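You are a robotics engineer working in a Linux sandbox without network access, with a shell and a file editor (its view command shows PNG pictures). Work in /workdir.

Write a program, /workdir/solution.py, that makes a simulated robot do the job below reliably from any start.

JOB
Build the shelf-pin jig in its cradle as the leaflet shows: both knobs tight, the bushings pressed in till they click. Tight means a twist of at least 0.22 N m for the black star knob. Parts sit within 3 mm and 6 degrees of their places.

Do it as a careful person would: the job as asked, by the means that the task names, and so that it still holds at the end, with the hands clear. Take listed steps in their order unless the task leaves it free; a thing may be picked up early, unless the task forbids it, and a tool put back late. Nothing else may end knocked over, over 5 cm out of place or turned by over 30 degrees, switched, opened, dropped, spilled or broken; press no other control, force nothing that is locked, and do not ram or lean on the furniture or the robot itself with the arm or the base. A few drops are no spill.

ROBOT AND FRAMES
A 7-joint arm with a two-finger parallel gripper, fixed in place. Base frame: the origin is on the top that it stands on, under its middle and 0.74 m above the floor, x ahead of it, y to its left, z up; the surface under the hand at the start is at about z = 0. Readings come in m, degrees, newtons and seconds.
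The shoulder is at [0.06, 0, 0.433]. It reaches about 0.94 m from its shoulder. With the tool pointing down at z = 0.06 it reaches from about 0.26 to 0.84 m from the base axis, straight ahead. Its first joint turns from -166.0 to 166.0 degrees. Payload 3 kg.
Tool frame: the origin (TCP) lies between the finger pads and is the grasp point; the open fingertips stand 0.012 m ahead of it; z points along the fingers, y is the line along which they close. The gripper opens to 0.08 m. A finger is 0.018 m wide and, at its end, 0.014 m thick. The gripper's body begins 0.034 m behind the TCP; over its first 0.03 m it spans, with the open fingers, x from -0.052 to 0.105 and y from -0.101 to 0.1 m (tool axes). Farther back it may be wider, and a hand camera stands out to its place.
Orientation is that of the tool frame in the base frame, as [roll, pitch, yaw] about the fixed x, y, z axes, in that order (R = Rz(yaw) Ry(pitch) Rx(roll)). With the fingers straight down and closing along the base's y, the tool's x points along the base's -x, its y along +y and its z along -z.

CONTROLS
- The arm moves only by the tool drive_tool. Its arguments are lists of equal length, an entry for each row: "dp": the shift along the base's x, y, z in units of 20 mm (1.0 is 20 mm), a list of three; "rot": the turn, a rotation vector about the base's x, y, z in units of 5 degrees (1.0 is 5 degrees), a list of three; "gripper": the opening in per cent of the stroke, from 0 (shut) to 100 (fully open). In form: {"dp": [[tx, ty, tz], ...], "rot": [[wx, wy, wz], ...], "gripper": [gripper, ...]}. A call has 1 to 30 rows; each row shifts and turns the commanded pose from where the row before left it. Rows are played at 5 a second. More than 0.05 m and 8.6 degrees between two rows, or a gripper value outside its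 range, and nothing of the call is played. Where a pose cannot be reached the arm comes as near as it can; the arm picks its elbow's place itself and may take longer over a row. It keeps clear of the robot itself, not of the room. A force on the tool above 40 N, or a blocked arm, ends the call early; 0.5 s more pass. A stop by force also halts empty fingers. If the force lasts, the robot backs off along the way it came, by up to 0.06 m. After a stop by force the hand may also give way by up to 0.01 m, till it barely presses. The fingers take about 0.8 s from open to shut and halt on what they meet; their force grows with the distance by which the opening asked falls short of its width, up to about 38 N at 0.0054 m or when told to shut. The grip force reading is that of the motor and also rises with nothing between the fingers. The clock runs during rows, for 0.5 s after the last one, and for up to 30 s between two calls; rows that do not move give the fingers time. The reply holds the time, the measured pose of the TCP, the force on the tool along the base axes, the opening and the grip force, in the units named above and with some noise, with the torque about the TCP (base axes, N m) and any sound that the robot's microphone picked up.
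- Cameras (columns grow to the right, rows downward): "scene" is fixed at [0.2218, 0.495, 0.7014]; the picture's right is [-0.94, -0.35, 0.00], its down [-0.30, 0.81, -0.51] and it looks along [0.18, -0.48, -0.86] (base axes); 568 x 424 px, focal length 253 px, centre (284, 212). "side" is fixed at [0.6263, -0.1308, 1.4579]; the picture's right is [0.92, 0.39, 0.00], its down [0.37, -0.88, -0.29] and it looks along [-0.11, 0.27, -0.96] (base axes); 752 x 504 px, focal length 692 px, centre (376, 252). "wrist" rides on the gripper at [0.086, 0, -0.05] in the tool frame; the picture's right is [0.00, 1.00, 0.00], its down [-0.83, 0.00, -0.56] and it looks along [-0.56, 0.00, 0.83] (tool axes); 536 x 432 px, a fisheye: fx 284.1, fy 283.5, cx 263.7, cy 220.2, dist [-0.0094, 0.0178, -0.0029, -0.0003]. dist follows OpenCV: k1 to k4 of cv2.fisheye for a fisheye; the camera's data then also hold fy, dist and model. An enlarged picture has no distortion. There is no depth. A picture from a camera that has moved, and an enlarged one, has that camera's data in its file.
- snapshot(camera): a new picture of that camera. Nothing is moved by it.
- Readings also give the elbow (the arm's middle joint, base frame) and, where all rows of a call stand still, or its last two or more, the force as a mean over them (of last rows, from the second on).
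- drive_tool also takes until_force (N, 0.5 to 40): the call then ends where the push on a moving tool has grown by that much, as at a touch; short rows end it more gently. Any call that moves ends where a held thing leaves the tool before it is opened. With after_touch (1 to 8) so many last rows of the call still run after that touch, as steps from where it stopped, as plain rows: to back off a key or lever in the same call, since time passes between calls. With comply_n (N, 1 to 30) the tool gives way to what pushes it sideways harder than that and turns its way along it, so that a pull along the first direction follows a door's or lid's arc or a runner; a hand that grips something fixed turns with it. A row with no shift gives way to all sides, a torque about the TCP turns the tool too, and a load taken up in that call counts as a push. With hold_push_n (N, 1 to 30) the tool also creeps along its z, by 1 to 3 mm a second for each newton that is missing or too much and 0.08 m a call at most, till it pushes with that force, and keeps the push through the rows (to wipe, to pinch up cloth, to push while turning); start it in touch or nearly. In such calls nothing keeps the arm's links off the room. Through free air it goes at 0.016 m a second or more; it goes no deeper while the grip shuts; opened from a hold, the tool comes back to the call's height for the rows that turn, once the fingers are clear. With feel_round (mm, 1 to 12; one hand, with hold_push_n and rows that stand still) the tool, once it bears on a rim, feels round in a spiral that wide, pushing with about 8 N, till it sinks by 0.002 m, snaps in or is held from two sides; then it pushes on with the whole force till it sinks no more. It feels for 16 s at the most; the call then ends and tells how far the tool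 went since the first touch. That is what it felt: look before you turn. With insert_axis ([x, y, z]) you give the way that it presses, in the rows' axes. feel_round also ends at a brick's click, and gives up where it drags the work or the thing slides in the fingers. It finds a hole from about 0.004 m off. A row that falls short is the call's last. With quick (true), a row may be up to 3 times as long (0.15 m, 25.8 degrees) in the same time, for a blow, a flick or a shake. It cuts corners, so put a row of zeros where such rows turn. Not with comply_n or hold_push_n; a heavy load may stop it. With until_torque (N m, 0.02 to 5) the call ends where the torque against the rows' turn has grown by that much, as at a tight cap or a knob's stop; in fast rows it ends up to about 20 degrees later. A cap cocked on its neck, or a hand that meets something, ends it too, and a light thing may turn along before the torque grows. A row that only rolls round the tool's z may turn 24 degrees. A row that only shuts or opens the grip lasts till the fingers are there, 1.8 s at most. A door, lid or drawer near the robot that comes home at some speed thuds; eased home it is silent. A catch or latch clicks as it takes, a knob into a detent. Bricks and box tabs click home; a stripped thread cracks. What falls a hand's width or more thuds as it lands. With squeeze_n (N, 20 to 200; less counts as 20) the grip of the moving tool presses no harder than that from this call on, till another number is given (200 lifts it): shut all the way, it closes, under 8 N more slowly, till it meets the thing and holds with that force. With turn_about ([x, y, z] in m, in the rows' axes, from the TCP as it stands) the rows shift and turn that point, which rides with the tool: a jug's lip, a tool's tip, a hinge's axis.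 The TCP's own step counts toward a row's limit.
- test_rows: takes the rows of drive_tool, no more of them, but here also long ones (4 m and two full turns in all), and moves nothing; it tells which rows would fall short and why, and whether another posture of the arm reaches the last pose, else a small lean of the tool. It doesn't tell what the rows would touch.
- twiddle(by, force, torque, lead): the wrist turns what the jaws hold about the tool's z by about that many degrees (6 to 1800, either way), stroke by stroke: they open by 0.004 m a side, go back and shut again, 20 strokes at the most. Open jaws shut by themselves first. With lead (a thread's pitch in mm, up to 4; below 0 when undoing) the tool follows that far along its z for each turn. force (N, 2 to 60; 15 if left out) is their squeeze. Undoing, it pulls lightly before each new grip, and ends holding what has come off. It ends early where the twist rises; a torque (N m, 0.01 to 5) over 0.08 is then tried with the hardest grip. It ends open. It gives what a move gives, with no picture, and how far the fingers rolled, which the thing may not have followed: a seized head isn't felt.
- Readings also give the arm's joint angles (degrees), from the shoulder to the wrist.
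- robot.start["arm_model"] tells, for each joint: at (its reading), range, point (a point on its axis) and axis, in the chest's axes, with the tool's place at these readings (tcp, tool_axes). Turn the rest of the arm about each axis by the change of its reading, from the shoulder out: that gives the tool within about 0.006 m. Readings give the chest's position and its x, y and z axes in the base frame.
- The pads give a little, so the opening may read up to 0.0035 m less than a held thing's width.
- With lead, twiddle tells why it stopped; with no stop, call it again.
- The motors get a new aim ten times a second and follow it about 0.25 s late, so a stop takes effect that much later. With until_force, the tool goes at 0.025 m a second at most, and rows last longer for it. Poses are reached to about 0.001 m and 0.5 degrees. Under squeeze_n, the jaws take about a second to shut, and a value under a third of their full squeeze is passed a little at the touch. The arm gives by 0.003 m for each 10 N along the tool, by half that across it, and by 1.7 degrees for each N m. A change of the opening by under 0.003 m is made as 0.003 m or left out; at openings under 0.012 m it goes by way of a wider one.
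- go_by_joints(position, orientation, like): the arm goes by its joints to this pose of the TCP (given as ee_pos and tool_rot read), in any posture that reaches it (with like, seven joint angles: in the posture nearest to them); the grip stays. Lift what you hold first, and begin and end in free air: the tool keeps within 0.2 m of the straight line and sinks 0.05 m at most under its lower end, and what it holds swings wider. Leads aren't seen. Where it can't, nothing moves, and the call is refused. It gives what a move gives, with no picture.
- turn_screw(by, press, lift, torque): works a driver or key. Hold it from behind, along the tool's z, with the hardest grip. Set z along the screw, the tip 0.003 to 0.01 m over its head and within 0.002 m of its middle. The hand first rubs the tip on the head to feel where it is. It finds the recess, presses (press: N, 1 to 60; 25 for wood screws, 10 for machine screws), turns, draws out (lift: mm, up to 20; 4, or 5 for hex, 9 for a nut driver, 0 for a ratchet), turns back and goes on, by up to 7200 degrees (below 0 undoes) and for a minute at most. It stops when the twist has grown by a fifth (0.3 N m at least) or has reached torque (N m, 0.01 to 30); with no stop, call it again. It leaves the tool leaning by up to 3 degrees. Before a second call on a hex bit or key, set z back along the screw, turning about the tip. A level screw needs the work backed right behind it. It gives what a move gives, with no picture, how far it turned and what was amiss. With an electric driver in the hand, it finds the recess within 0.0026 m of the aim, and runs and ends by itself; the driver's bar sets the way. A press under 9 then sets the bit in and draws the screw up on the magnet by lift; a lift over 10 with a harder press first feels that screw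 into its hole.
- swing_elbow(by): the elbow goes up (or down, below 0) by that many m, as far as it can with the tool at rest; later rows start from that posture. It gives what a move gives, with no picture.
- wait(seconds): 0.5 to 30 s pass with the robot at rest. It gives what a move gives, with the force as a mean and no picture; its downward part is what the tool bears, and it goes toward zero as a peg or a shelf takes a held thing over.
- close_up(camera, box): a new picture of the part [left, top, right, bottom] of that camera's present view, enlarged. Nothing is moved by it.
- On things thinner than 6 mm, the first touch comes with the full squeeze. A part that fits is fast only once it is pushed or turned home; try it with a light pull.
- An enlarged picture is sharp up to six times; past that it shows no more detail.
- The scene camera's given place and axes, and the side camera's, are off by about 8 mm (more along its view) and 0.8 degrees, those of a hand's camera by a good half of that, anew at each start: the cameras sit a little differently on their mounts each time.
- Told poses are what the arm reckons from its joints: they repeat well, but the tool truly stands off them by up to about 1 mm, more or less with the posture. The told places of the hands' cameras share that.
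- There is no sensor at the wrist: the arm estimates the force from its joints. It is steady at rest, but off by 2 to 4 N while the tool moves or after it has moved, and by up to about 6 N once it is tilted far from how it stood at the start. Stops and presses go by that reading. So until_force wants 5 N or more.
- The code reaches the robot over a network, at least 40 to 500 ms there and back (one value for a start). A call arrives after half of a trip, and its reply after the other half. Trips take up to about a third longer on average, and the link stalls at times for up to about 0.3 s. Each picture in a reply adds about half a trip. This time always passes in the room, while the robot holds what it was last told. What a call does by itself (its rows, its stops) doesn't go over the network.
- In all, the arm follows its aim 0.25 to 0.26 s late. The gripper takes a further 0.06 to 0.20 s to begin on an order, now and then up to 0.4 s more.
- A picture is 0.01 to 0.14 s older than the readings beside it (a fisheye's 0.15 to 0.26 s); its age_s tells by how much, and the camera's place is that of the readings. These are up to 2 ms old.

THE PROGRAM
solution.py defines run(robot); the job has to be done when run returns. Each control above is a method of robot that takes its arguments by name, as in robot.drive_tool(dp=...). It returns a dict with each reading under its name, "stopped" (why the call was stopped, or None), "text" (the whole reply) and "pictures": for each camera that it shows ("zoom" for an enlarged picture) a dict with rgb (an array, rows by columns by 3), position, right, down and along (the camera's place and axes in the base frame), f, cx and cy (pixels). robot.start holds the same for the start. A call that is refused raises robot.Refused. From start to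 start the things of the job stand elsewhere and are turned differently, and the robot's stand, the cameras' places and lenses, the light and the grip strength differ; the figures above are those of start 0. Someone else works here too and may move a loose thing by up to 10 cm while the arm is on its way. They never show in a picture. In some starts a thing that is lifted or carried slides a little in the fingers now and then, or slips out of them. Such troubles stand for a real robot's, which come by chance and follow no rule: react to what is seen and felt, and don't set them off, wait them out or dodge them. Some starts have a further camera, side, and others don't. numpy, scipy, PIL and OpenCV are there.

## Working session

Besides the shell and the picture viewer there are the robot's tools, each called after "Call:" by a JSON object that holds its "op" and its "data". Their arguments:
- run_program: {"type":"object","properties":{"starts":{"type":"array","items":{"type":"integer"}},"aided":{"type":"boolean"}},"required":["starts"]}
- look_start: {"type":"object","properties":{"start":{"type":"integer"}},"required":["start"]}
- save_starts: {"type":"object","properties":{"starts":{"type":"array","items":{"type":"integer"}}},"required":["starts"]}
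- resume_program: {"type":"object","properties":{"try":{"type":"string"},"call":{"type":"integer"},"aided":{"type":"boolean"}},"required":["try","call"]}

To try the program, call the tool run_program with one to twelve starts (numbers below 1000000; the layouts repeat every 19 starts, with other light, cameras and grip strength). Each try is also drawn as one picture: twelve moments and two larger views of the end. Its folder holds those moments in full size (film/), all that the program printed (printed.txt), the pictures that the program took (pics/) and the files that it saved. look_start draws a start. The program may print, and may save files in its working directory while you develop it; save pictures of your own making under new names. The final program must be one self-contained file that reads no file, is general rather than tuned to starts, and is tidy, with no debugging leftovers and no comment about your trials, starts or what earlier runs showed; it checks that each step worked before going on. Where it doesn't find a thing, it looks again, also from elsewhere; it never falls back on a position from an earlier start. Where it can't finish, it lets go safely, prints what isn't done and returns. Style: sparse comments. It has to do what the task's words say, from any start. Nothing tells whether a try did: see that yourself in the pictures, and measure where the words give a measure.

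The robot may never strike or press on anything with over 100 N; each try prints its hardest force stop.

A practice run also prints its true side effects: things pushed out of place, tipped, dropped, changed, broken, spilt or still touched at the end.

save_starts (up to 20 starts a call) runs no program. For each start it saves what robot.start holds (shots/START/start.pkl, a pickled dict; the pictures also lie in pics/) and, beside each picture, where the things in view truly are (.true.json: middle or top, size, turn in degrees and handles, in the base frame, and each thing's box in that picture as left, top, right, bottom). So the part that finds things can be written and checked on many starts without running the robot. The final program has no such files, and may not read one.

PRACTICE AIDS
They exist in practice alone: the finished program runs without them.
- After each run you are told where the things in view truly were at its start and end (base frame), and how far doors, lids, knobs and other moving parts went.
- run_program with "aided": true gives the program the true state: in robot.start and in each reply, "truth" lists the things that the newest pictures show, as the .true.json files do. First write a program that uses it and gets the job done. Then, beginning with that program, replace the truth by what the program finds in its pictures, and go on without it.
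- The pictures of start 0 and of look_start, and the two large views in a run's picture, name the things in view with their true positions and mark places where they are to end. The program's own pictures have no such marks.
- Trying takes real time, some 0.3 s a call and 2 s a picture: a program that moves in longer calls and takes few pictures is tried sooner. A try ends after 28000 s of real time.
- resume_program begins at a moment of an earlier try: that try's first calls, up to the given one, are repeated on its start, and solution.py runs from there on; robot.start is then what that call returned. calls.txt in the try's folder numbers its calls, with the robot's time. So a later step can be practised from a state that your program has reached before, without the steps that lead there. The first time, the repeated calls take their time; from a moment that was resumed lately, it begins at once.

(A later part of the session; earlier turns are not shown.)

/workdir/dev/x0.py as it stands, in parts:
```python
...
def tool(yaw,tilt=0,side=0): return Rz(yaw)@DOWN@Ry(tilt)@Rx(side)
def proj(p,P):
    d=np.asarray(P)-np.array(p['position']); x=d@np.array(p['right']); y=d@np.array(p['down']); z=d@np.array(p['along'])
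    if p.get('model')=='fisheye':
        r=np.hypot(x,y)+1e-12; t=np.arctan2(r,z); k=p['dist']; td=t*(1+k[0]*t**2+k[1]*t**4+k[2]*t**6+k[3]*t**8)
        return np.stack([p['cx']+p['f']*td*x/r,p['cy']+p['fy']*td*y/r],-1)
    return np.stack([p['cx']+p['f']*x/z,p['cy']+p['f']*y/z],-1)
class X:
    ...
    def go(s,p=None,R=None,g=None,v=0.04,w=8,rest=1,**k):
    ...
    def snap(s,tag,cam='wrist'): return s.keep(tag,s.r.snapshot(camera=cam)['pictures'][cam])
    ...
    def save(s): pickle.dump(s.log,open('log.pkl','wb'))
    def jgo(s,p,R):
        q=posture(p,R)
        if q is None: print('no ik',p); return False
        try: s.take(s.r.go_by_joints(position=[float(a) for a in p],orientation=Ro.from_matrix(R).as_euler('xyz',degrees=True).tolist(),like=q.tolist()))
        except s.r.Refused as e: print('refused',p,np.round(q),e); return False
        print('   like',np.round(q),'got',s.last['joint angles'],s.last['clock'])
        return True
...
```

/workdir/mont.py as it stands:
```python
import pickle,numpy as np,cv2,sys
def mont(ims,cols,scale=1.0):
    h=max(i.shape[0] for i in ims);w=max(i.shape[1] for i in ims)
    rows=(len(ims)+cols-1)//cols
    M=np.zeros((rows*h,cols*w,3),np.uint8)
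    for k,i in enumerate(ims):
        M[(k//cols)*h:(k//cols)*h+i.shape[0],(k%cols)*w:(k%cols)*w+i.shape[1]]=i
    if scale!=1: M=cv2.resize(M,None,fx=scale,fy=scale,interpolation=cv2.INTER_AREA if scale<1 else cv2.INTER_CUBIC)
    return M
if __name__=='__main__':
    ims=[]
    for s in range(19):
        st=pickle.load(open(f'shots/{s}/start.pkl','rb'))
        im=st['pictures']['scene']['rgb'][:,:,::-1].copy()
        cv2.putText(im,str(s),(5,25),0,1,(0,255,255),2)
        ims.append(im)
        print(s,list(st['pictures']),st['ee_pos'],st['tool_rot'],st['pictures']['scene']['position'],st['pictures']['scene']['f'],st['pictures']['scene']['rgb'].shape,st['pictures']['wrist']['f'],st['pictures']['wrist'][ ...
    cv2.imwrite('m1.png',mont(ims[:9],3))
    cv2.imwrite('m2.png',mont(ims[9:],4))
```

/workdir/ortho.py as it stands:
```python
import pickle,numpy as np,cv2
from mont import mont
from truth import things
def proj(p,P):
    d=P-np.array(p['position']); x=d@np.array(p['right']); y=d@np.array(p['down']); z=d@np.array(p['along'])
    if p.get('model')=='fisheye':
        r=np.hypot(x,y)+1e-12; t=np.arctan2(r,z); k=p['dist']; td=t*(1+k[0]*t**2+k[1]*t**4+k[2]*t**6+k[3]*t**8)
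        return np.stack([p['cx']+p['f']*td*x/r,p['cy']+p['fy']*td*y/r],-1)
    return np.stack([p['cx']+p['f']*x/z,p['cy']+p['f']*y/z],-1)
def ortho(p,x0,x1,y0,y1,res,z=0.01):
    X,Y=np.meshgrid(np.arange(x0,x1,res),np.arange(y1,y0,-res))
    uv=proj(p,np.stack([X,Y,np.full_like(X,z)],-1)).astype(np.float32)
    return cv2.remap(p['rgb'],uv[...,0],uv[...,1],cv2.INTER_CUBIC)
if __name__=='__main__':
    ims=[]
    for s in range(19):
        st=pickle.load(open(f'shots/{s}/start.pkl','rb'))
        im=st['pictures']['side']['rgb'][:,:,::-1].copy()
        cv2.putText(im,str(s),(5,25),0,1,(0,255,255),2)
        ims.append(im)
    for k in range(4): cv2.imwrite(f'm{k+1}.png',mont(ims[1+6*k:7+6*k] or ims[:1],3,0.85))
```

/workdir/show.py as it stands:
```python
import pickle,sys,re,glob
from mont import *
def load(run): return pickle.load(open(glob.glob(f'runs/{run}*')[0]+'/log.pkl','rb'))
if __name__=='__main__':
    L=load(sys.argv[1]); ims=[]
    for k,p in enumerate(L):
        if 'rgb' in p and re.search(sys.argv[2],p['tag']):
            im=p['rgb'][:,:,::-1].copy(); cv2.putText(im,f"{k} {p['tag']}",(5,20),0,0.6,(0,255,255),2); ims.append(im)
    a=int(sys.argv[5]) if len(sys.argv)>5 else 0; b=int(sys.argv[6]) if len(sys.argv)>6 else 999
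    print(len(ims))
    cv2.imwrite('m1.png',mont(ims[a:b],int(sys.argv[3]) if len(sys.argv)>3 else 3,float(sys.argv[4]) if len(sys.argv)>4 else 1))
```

```bash
cd /workdir; grep -v like runs/007_start0/printed.txt | cut -c1-200; python3 show.py 007 . 4 0.8
```

```text
   fine [-0.2  0.4 -0.5] [0.  0.  0.1] 2
at 9.1 [446.  265.3  28.4] F [-0.6, 0.0, -1.8] T [0.11, 0.06, 0.2] 0.056 0.0 None ['mean force: [-0.62, -0.08, -1.75]']
gripped 10.3 [446.1 265.3  28.5] F [-0.6, 0.0, -1.8] T [0.11, 0.04, 0.19] 0.035 38.0 None ['mean force: [-0.6, -0.05, -1.79]']
lifted 11.9 [446.6 265.   58.1] F [-0.7, 0.1, -2.1] T [-0.17, 0.05, 0.01] 0.035 38.3 None []
STOP stopped in row 4: the force on the tool changed by as much as was asked; the commanded pose now lies on the row's line, as far along as the tool got
put 19.6 [330.1 150.6  16.6] F [-1.1, -1.5, -1.6] T [0.1, 0.03, 0.21] 0.035 37.7 stopped in row 4: the force on the tool changed by as much as was asked; the commanded pose now lies on the row's line,
open 21.0 [330.2 150.3  16.5] F [-1.3, -1.9, -1.0] T [0.21, 0.06, 0.27] 0.0559 0.0 None ['mean force: [-1.23, -1.75, -1.01]']
   fine [0.2 0.6 0.5] [ 0.38  0.14 -0.1 ] 2
at 33.4 [487.4  86.4  17.3] F [-1.5, 1.2, -1.8] T [-0.16, 0.0, 0.35] 0.0439 0.0 None ['mean force: [-1.43, 1.18, -1.81]']
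gripped 34.8 [487.4  86.4  17.4] F [-1.3, 1.4, -1.3] T [-0.2, 0.13, 0.35] 0.022 37.9 None ['mean force: [-1.56, 1.32, -1.62]']
lifted 36.3 [487.3  86.5  47.2] F [-3.7, 0.3, -2.8] T [-0.03, -0.41, 0.07] 0.022 38.3 None []
   fine [-0.06  0.4  -0.4 ] [ 0.09  0.4  -0.1 ] 2
fence 42 46.8 [425.5 290.6  41.9] F [-1.9, 1.8, -2.2] T [-0.33, -0.04, 0.17] 0.022 37.9 None []
fence 39 47.9 [425.4 291.2  39.4] F [-1.0, 1.3, -1.8] T [-0.18, -0.28, 0.23] 0.022 38.1 None []
fence 36 49.3 [425.7 290.6  38.9] F [-2.2, -2.5, 3.8] T [-0.13, -0.66, 0.19] 0.022 37.6 None []
STOP stopped in row 3: the force on the tool changed by as much as was asked; the commanded pose now lies on the row's line, as far along as the tool got
fence 33 50.7 [425.7 290.1  38.1] F [-1.7, 0.5, -0.8] T [-0.16, -0.16, 0.02] 0.022 38.0 stopped in row 3: the force on the tool changed by as much as was asked; the commanded pose now lies on the row'
STOP stopped in row 2: the force on the tool changed by as much as was asked; the commanded pose now lies on the row's line, as far along as the tool got
fence 30 52.0 [425.5 290.   37.9] F [-2.4, 1.5, -1.2] T [-0.26, -0.24, 0.01] 0.022 37.5 stopped in row 2: the force on the tool changed by as much as was asked; the commanded pose now lies on the row'
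STOP stopped in row 3: the force on the tool changed by as much as was asked; the commanded pose now lies on the row's line, as far along as the tool got
fence 28 53.4 [425.7 289.7  37.5] F [-1.9, 1.0, -0.2] T [-0.22, -0.18, 0.04] 0.022 38.6 stopped in row 3: the force on the tool changed by as much as was asked; the commanded pose now lies on the row'
open 54.5 [425.4 290.6  37.4] F [-1.8, 2.1, -0.2] T [-0.29, -0.25, 0.06] 0.0441 0.1 None ['mean force: [-1.84, 1.74, -0.26]']
   fine [ 0.27 -0.12  0.75] [0.1  0.03 0.  ] 2
pre 67.1 [781.2 349.6  60.2] F [-1.9, 0.8, -0.7] T [-0.1, -0.27, -0.05] 0.08 0.1 None ['mean force: [-1.92, 0.88, -0.71]']
at 69.3 [791.5 352.7  26. ] F [-6.8, -2.1, 9.6] T [-0.66, 0.8, 0.26] 0.08 0.4 None ['mean force: [-7.42, -2.43, 10.04]']
gripped 71.5 [792.3 353.1  24.2] F [-1.8, -1.3, 4.9] T [-0.24, 0.16, 0.12] 0.0583 37.6 None ['mean force: [-2.7, -0.82, 5.73]']
lifted 73.5 [791.1 352.6  51. ] F [-0.8, 0.4, -3.3] T [-0.1, -0.18, 0.08] 0.0583 37.1 None []
10
```

View /workdir/m1.png

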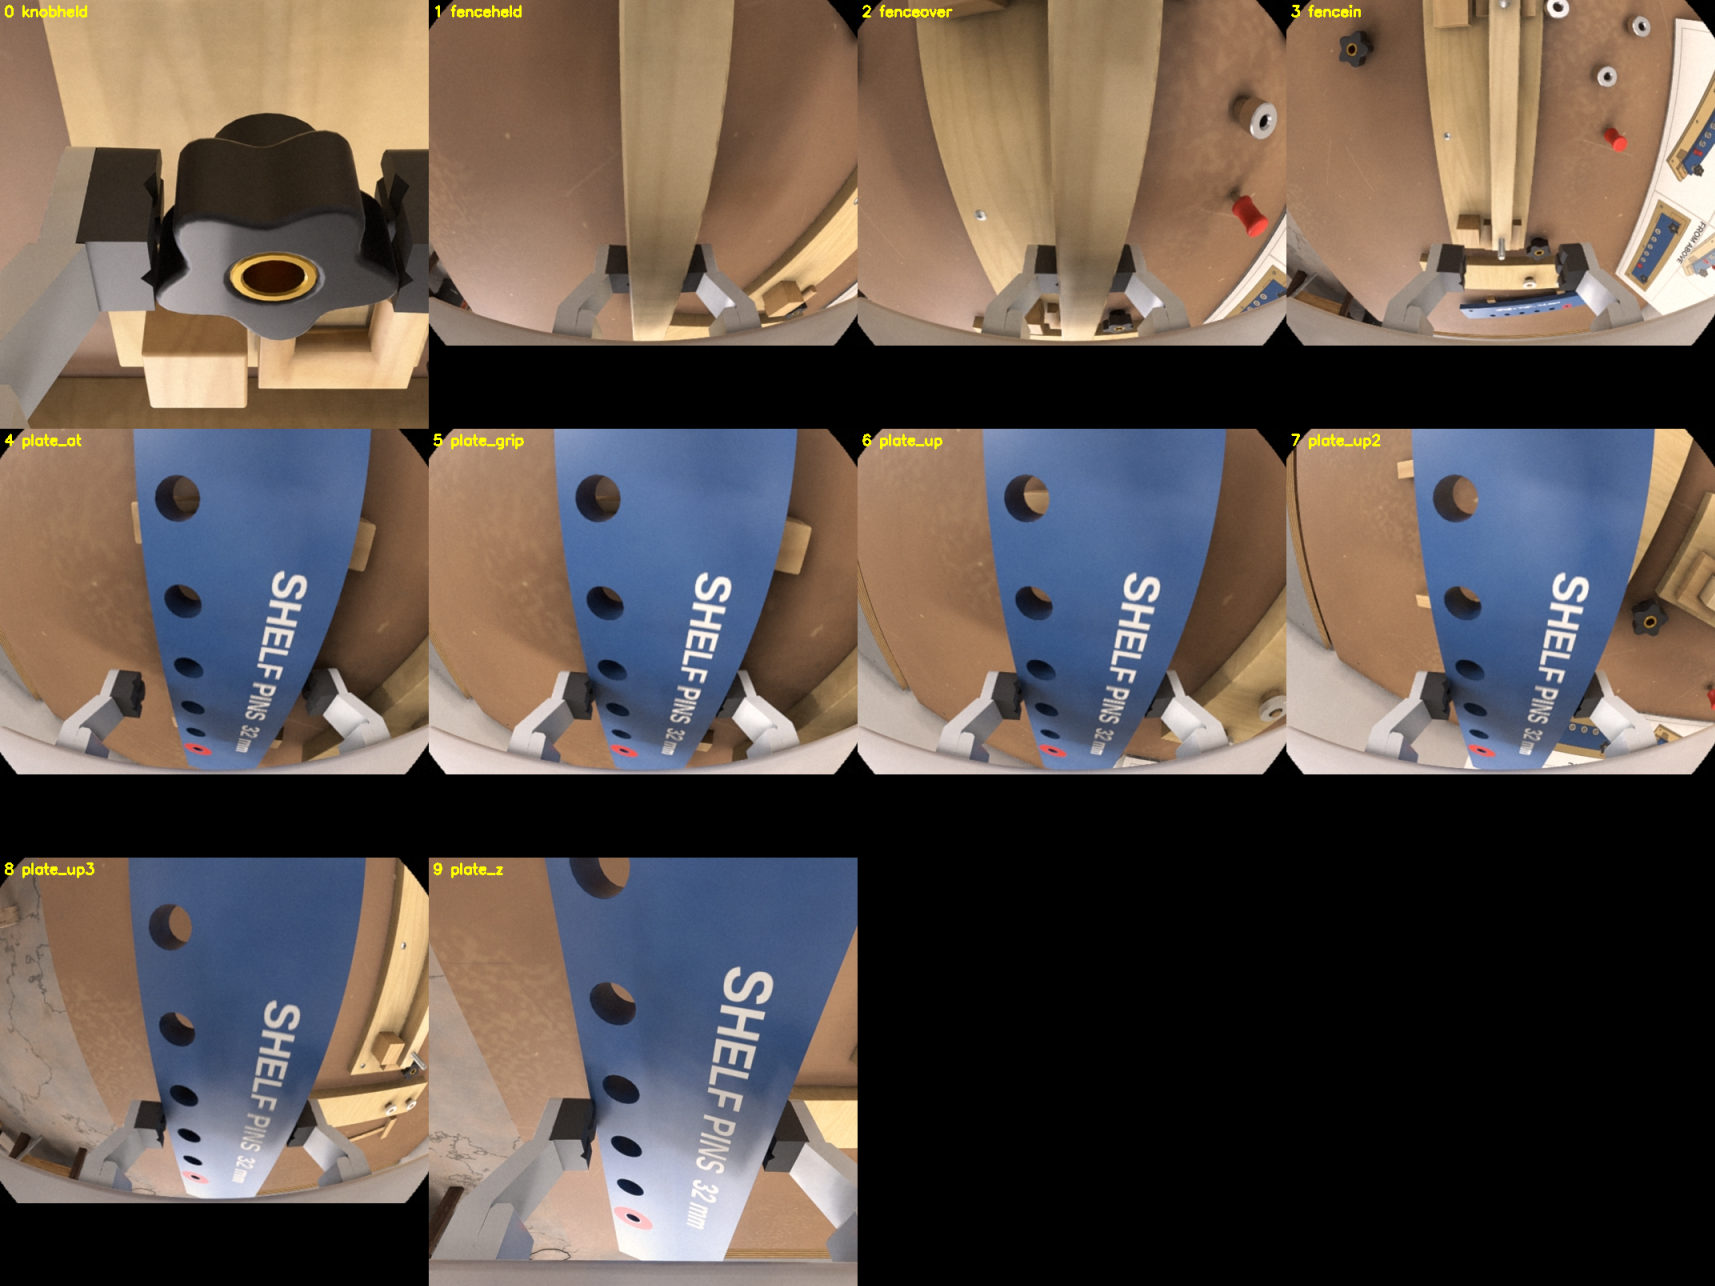

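```bash
cd /workdir; cat > dev/e1.py <<'E'
def run(robot):
    x=X(robot)
    x.go([x.p[0],x.p[1],0.42],rest=2)
    az=np.degrees(np.arctan2(x.p[1],x.p[0]-0.06)); p=x.p.copy()
    for k in (-85,5,95,185):
        x.jgo(p,tool(az+k)); robot.wait(seconds=0.5); x.snap(f'round{k}')
    x.save()
E
cat dev/kin.py dev/x0.py dev/e1.py > solution.py
```

```text
(no output)
```

Call:
{"op": "run_program", "data": {"starts": [1,2,3,4,5,6]}}

```text
start 1: the program ran to its end; ended at 19 s after 13 calls; force stops 0; side effects: none; picture: runs/008_start1/film.png
truly, at the start (base frame, m): studded maple fence middle [0.349, 0.392, 0.027], turned 175.0 degrees; blue guide plate middle [0.87, 0.198, 0.012], turned -21.0 degrees; red index pin middle [0.21, 0.334, 0.018], turned -90.0 degrees; white nylon washer middle [0.626, 0.236, 0.029], turned -23.0 degrees; white nylon washer middle [0.648, 0.287, 0.029], turned -23.0 degrees; steel drill bushing middle [-0.004, 0.258, 0.009], turned 56.0 degrees; steel drill bushing middle [0.226, 0.298, 0.011], turned -169.0 degrees; steel drill bushing middle [0.185, 0.113, 0.011], turned -130.0 degrees; steel drill bushing middle [0.378, 0.119, 0.011], turned -44.0 degrees; steel drill bushing middle [0.266, 0.308, 0.009], turned 64.0 degrees; black star knob middle [0.322, 0.077, 0.011], turned 17.0 degrees; black star knob middle [0.458, 0.127, 0.011], turned -176.0 degrees; bushing holder middle [0.084, 0.257, 0.009], turned -21.0 degrees; jig leaflet middle [0.514, 0.551, 0.133], turned -11.0 degrees
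truly, at the end (base frame, m): studded maple fence middle [0.349, 0.392, 0.027], turned 175.0 degrees; blue guide plate middle [0.87, 0.198, 0.012], turned -21.0 degrees; red index pin middle [0.21, 0.334, 0.018], turned -90.0 degrees; white nylon washer middle [0.626, 0.236, 0.029], turned -23.0 degrees; white nylon washer middle [0.648, 0.287, 0.029], turned -23.0 degrees; steel drill bushing middle [-0.004, 0.258, 0.009], turned 56.0 degrees; steel drill bushing middle [0.226, 0.298, 0.011], turned -169.0 degrees; steel drill bushing middle [0.185, 0.113, 0.011], turned -130.0 degrees; steel drill bushing middle [0.378, 0.119, 0.011], turned -44.0 degrees; steel drill bushing middle [0.266, 0.308, 0.009], turned 64.0 degrees; black star knob middle [0.322, 0.077, 0.011], turned 17.0 degrees; black star knob middle [0.458, 0.127, 0.011], turned -176.0 degrees
   like [ 63. -18.   3. 140.   1.  58.  84.] got [61.4, -18.3, 4.5, 140.0, 1.6, 58.3, 83.7] 3.3
   like [ 70. -18.  -3. 140.  -1.  58.  -4.] got [68.5, -18.3, -2.3, 139.9, -0.7, 58.5, -4.5] 8.1
   like [ 70. -18.  -3. 140.  -1.  58. -94.] got [69.1, -18.3, -2.9, 140.1, -0.9, 58.3, -94.3] 12.8
   like [  63.  -18.    3.  140.    1.   58. -186.] got [63.4, -18.2, 2.6, 140.1, 1.1, 58.4, -185.9] 17.6

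start 2: the program ran to its end; ended at 19 s after 13 calls; force stops 0; side effects: none; picture: runs/008_start2/film.png
truly, at the start (base frame, m): studded maple fence middle [0.389, 0.401, 0.027], turned 5.0 degrees; blue guide plate middle [0.781, 0.387, 0.018], turned 117.0 degrees; red index pin middle [0.434, 0.207, 0.018], turned 44.0 degrees; white nylon washer middle [0.619, 0.356, 0.029], turned -2.0 degrees; white nylon washer middle [0.622, 0.411, 0.029], turned -2.0 degrees; steel drill bushing middle [0.279, 0.103, 0.011], turned 160.0 degrees; steel drill bushing middle [0.409, 0.251, 0.011], turned -164.0 degrees; steel drill bushing middle [0.236, 0.139, 0.011], turned 22.0 degrees; steel drill bushing middle [-0.002, 0.308, 0.011], turned 106.0 degrees; steel drill bushing middle [0.2, 0.402, 0.011], turned -139.0 degrees; black star knob middle [0.404, 0.477, 0.011], turned 136.0 degrees; black star knob middle [0.517, 0.473, 0.011], turned 81.0 degrees; knob holder middle [0.618, 0.311, 0.017], turned -2.0 degrees; plate rest middle [0.781, 0.387, 0.006], turned 27.0 degrees
truly, at the end (base frame, m): studded maple fence middle [0.389, 0.401, 0.027], turned 5.0 degrees; blue guide plate middle [0.781, 0.387, 0.018], turned 117.0 degrees; red index pin middle [0.434, 0.207, 0.018], turned 44.0 degrees; white nylon washer middle [0.619, 0.356, 0.029], turned -2.0 degrees; white nylon washer middle [0.622, 0.411, 0.029], turned -2.0 degrees; steel drill bushing middle [0.279, 0.103, 0.011], turned 160.0 degrees; steel drill bushing middle [0.409, 0.251, 0.011], turned -164.0 degrees; steel drill bushing middle [0.236, 0.139, 0.011], turned 22.0 degrees; steel drill bushing middle [-0.002, 0.308, 0.011], turned 106.0 degrees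; steel drill bushing middle [0.2, 0.402, 0.011], turned -139.0 degrees; black star knob middle [0.404, 0.477, 0.011], turned 136.0 degrees; black star knob middle [0.517, 0.473, 0.011], turned 81.0 degrees; knob holder middle [0.618, 0.311, 0.017], turned -2.0 degrees
   like [ 20.  -6.  10. 128.   1.  59.  84.] got [19.3, -6.3, 10.7, 127.5, 1.2, 58.8, 84.2] 3.8
   like [ 20.  -6.  10. 128.   1.  59.  -6.] got [23.1, -6.2, 6.8, 127.5, 1.0, 58.8, -5.6] 8.2
   like [ 41.  -6. -10. 128.  -1.  59. -94.] got [34.3, -6.3, -4.0, 127.5, -0.5, 58.8, -94.6] 12.6
   like [  20.   -6.   10.  128.    1.   59. -186.] got [21.3, -6.4, 8.6, 127.5, 1.2, 58.7, -186.0] 17.1

start 3: the program ran to its end; ended at 20 s after 13 calls; force stops 0; side effects: none; picture: runs/008_start3/film.png
truly, at the start (base frame, m): studded maple fence middle [0.603, 0.079, 0.027], turned 65.0 degrees; blue guide plate middle [0.337, -0.219, 0.014], turned -31.0 degrees; red index pin middle [0.4, 0.3, 0.018], turned 88.0 degrees; white nylon washer middle [0.405, -0.019, 0.029], turned -130.0 degrees; white nylon washer middle [0.447, -0.054, 0.029], turned -130.0 degrees; steel drill bushing middle [0.766, 0.216, 0.011], turned 131.0 degrees; steel drill bushing middle [0.541, 0.372, 0.011], turned 172.0 degrees; steel drill bushing middle [0.671, 0.256, 0.011], turned -25.0 degrees; steel drill bushing middle [0.498, 0.4, 0.011], turned -32.0 degrees; steel drill bushing middle [0.531, 0.31, 0.011], turned 168.0 degrees; black star knob middle [0.485, 0.183, 0.023], turned -27.0 degrees; black star knob middle [0.42, 0.032, 0.025], turned 141.0 degrees; bushing holder middle [0.693, 0.388, 0.009], turned -130.0 degrees; knob holder middle [0.371, 0.01, 0.017], turned -130.0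 degrees; jig leaflet middle [0.753, -0.057, 0.133], turned -131.0 degrees
truly, at the end (base frame, m): studded maple fence middle [0.603, 0.079, 0.027], turned 65.0 degrees; blue guide plate middle [0.337, -0.219, 0.014], turned -31.0 degrees; red index pin middle [0.4, 0.3, 0.018], turned 88.0 degrees; white nylon washer middle [0.405, -0.019, 0.029], turned -130.0 degrees; white nylon washer middle [0.447, -0.054, 0.029], turned -130.0 degrees; steel drill bushing middle [0.766, 0.216, 0.011], turned 131.0 degrees; steel drill bushing middle [0.541, 0.372, 0.011], turned 172.0 degrees; steel drill bushing middle [0.671, 0.256, 0.011], turned -25.0 degrees; steel drill bushing middle [0.498, 0.4, 0.011], turned -32.0 degrees; steel drill bushing middle [0.531, 0.31, 0.011], turned 168.0 degrees; black star knob middle [0.485, 0.183, 0.023], turned -27.0 degrees; black star knob middle [0.42, 0.032, 0.025], turned 141.0 degrees
   like [ 21.  -6.  10. 127.   1.  59.  84.] got [26.8, -6.1, 4.5, 127.5, 0.4, 58.7, 84.9] 4.2
   like [ 21.  -6.  10. 127.   1.  59.  -6.] got [22.9, -6.2, 8.2, 127.4, 1.2, 58.8, -5.9] 8.8
   like [ 42.  -6. -10. 127.  -1.  59. -94.] got [34.6, -6.2, -3.2, 127.5, -0.2, 58.6, -95.1] 13.3
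   like [  42.   -6.  -10.  127.   -1.   59. -184.] got [37.8, -6.1, -6.4, 127.4, -0.5, 58.8, -184.5] 17.9

start 4: the program ran to its end; ended at 17 s after 13 calls; force stops 0; side effects: none; picture: runs/008_start4/film.png
truly, at the start (base frame, m): studded maple fence middle [0.44, 0.286, 0.027], turned -13.0 degrees; blue guide plate middle [0.84, 0.154, 0.018], turned 98.0 degrees; red index pin middle [0.302, 0.091, 0.018], turned -149.0 degrees; white nylon washer middle [0.697, 0.246, 0.029], turned 0.0 degrees; white nylon washer middle [0.696, 0.301, 0.029], turned 0.0 degrees; steel drill bushing middle [0.074, 0.249, 0.011], turned 149.0 degrees; steel drill bushing middle [0.437, 0.125, 0.011], turned -39.0 degrees; steel drill bushing middle [0.237, -0.05, 0.011], turned -99.0 degrees; steel drill bushing middle [0.151, 0.299, 0.011], turned 63.0 degrees; steel drill bushing middle [0.397, 0.36, 0.011], turned 163.0 degrees; black star knob middle [0.602, 0.109, 0.011], turned 15.0 degrees; black star knob middle [0.612, 0.161, 0.013], turned -52.0 degrees; jig leaflet middle [0.429, 0.499, 0.133], turned -4.0 degrees; bushing holder middle [0.159, 0.186, 0.009], turned -1.0 degrees
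truly, at the end (base frame, m): studded maple fence middle [0.44, 0.286, 0.027], turned -13.0 degrees; blue guide plate middle [0.84, 0.154, 0.018], turned 98.0 degrees; red index pin middle [0.302, 0.091, 0.018], turned -149.0 degrees; white nylon washer middle [0.697, 0.246, 0.029], turned 0.0 degrees; white nylon washer middle [0.696, 0.301, 0.029], turned 0.0 degrees; steel drill bushing middle [0.074, 0.249, 0.011], turned 149.0 degrees; steel drill bushing middle [0.437, 0.125, 0.011], turned -39.0 degrees; steel drill bushing middle [0.237, -0.05, 0.011], turned -99.0 degrees; steel drill bushing middle [0.151, 0.299, 0.011], turned 63.0 degrees; steel drill bushing middle [0.397, 0.36, 0.011], turned 163.0 degrees; black star knob middle [0.602, 0.109, 0.011], turned 15.0 degrees; black star knob middle [0.612, 0.161, 0.013], turned -52.0 degrees; jig leaflet middle [0.429, 0.499, 0.133], turned -4.0 degrees
   like [ 69. -23.  -3. 144.  -1.  59.  86.] got [69.6, -23.2, -3.1, 144.5, -1.6, 58.7, 86.2] 2.9
   like [ 69. -23.  -3. 144.  -1.  59.  -4.] got [67.7, -23.2, -1.5, 144.4, -0.5, 58.9, -4.7] 7.1
   like [ 69. -23.  -3. 144.  -1.  59. -94.] got [69.1, -23.2, -2.8, 144.4, -1.4, 58.9, -93.9] 11.2
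   like [  69.  -23.   -3.  144.   -1.   59. -184.] got [69.1, -23.4, -2.7, 144.6, -1.5, 58.7, -183.9] 15.4

start 5: the program ran to its end; ended at 18 s after 13 calls; force stops 0; side effects: none; picture: runs/008_start5/film.png
truly, at the start (base frame, m): studded maple fence middle [0.394, 0.055, 0.027], turned -132.0 degrees; blue guide plate middle [0.186, -0.244, 0.018], turned -52.0 degrees; red index pin middle [0.544, 0.105, 0.018], turned 165.0 degrees; white nylon washer middle [0.289, -0.165, 0.029], turned -132.0 degrees; white nylon washer middle [0.33, -0.202, 0.029], turned -132.0 degrees; steel drill bushing middle [0.501, 0.09, 0.011], turned -65.0 degrees; steel drill bushing middle [0.304, 0.35, 0.011], turned -34.0 degrees; steel drill bushing middle [0.457, 0.038, 0.011], turned -112.0 degrees; steel drill bushing middle [0.263, 0.232, 0.011], turned 152.0 degrees; steel drill bushing middle [0.579, 0.139, 0.011], turned -163.0 degrees; black star knob middle [0.372, 0.148, 0.023], turned -85.0 degrees; black star knob middle [0.276, 0.153, 0.011], turned 109.0 degrees; bushing holder middle [0.503, 0.314, 0.009], turned -129.0 degrees
truly, at the end (base frame, m): studded maple fence middle [0.394, 0.055, 0.027], turned -132.0 degrees; blue guide plate middle [0.186, -0.244, 0.018], turned -52.0 degrees; red index pin middle [0.544, 0.105, 0.018], turned 165.0 degrees; white nylon washer middle [0.289, -0.165, 0.029], turned -132.0 degrees; white nylon washer middle [0.33, -0.202, 0.029], turned -132.0 degrees; steel drill bushing middle [0.501, 0.09, 0.011], turned -65.0 degrees; steel drill bushing middle [0.304, 0.35, 0.011], turned -34.0 degrees; steel drill bushing middle [0.457, 0.038, 0.011], turned -112.0 degrees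; steel drill bushing middle [0.263, 0.232, 0.011], turned 152.0 degrees; steel drill bushing middle [0.579, 0.139, 0.011], turned -163.0 degrees; black star knob middle [0.372, 0.148, 0.023], turned -85.0 degrees; black star knob middle [0.276, 0.153, 0.011], turned 109.0 degrees
   like [ 50. -17.   4. 138.   1.  58.  84.] got [47.5, -16.6, 5.9, 138.2, 1.9, 58.4, 83.6] 3.5
   like [ 50. -17.   4. 138.   1.  58.  -6.] got [50.9, -16.6, 2.7, 138.4, 0.7, 58.1, -5.5] 7.8
   like [ 50. -17.   4. 138.   1.  58. -96.] got [50.0, -16.5, 3.4, 138.2, 1.2, 58.3, -95.9] 12.0
   like [  58.  -17.   -4.  138.   -1.   58. -184.] got [58.0, -16.6, -4.1, 138.4, -1.4, 58.2, -183.8] 16.2

start 6: the program ran to its end; ended at 21 s after 13 calls; force stops 0; side effects: none; picture: runs/008_start6/film.png
truly, at the start (base frame, m): studded maple fence middle [0.406, 0.627, 0.027], turned 85.0 degrees; blue guide plate middle [0.342, 0.01, 0.006], turned -126.0 degrees; red index pin middle [0.217, 0.548, 0.018], turned 146.0 degrees; white nylon washer middle [0.285, 0.244, 0.029], turned -88.0 degrees; white nylon washer middle [0.34, 0.247, 0.029], turned -88.0 degrees; steel drill bushing middle [0.411, 0.443, 0.011], turned -174.0 degrees; steel drill bushing middle [0.13, 0.697, 0.011], turned -164.0 degrees; steel drill bushing middle [0.202, 0.593, 0.011], turned 75.0 degrees; steel drill bushing middle [0.342, 0.632, 0.011], turned -8.0 degrees; steel drill bushing middle [0.351, 0.539, 0.01], turned -99.0 degrees; black star knob middle [0.274, 0.518, 0.023], turned 134.0 degrees; black star knob middle [0.426, 0.246, 0.011], turned 92.0 degrees; knob holder middle [0.24, 0.243, 0.017], turned -88.0 degrees
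truly, at the end (base frame, m): studded maple fence middle [0.406, 0.627, 0.027], turned 85.0 degrees; blue guide plate middle [0.342, 0.01, 0.006], turned -126.0 degrees; red index pin middle [0.217, 0.548, 0.018], turned 146.0 degrees; white nylon washer middle [0.285, 0.244, 0.029], turned -88.0 degrees; white nylon washer middle [0.34, 0.247, 0.029], turned -88.0 degrees; steel drill bushing middle [0.411, 0.443, 0.011], turned -174.0 degrees; steel drill bushing middle [0.13, 0.697, 0.011], turned -164.0 degrees; steel drill bushing middle [0.202, 0.593, 0.011], turned 75.0 degrees; steel drill bushing middle [0.342, 0.632, 0.011], turned -8.0 degrees; steel drill bushing middle [0.351, 0.539, 0.01], turned -99.0 degrees; black star knob middle [0.274, 0.518, 0.023], turned 134.0 degrees; black star knob middle [0.426, 0.246, 0.011], turned 92.0 degrees
   like [ 85. -11.   6. 132.   1.  58.  84.] got [88.3, -10.7, 2.4, 132.5, 0.6, 58.2, 84.3] 3.1
   like [ 97. -11.  -6. 132.  -1.  58.  -4.] got [92.2, -10.6, -1.4, 132.2, -0.1, 58.5, -4.7] 8.2
   like [ 85. -11.   6. 132.   1.  58. -96.] got [85.8, -10.6, 4.8, 132.3, 0.9, 58.6, -96.0] 13.3
   like [  85.  -11.    6.  132.    1.   58. -186.] got [87.0, -10.7, 3.6, 132.5, 1.0, 58.2, -186.0] 18.4
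```

```bash
cd /workdir; cat > dev/m2.py <<'E'
from ba import *
import glob
from mont import mont
ims=[]
for run in sorted(glob.glob('runs/008_*')):
    L=pickle.load(open(run+'/log.pkl','rb'))
    c=L[0]['p']; res=0.002
    X,Y=np.meshgrid(np.arange(-0.2,1.05,res),np.arange(0.9,-0.45,-res)); G=np.stack([X,Y,X*0+0.012],-1)
    best=np.full(X.shape,-9.); M=np.zeros(X.shape+(3,),np.uint8)
    for p in L:
        uv=proj(p,G).astype(np.float32); im=cv2.remap(p['rgb'],uv[...,0],uv[...,1],cv2.INTER_LINEAR)
        ok=(uv[...,0]>3)&(uv[...,0]<532)&(uv[...,1]>3)&(uv[...,1]<380)&(np.hypot(uv[...,0]-264,uv[...,1]-220)<300)&~((uv[...,1]>275)&(abs(uv[...,0]-264)>60))
        w=np.where(ok,-abs(uv[...,0]-264)/300,-9); M[w>best]=im[w>best]; best=np.maximum(w,best)
        t=p['rgb'][10:120,150:380].reshape(-1,3); print(np.median(t,0),end=' ')
    print()
    ims.append(M[:,:,::-1])
cv2.imwrite('m1.png',mont(ims,3))
E
python3 dev/m2.py
```

```text
[134. 108.  87.] [119.  97.  78.] [121.  97.  78.] [118.  95.  76.] 
[139. 117.  84.] [106.  83.  63.] [105.  81.  61.] [117.  92.  70.] 
[92. 71. 52.] [95. 73. 54.] [119. 100.  69.] [92. 71. 52.] 
[101.  77.  60.] [98. 75. 59.] [112.  87.  70.] [96. 74. 60.] 
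[135.  99.  72.] [120.  88.  64.] [119.  88.  64.] [129.  95.  69.] 
[97. 80. 66.] [92. 77. 63.] [88. 73. 59.] [85. 70. 58.] 
```

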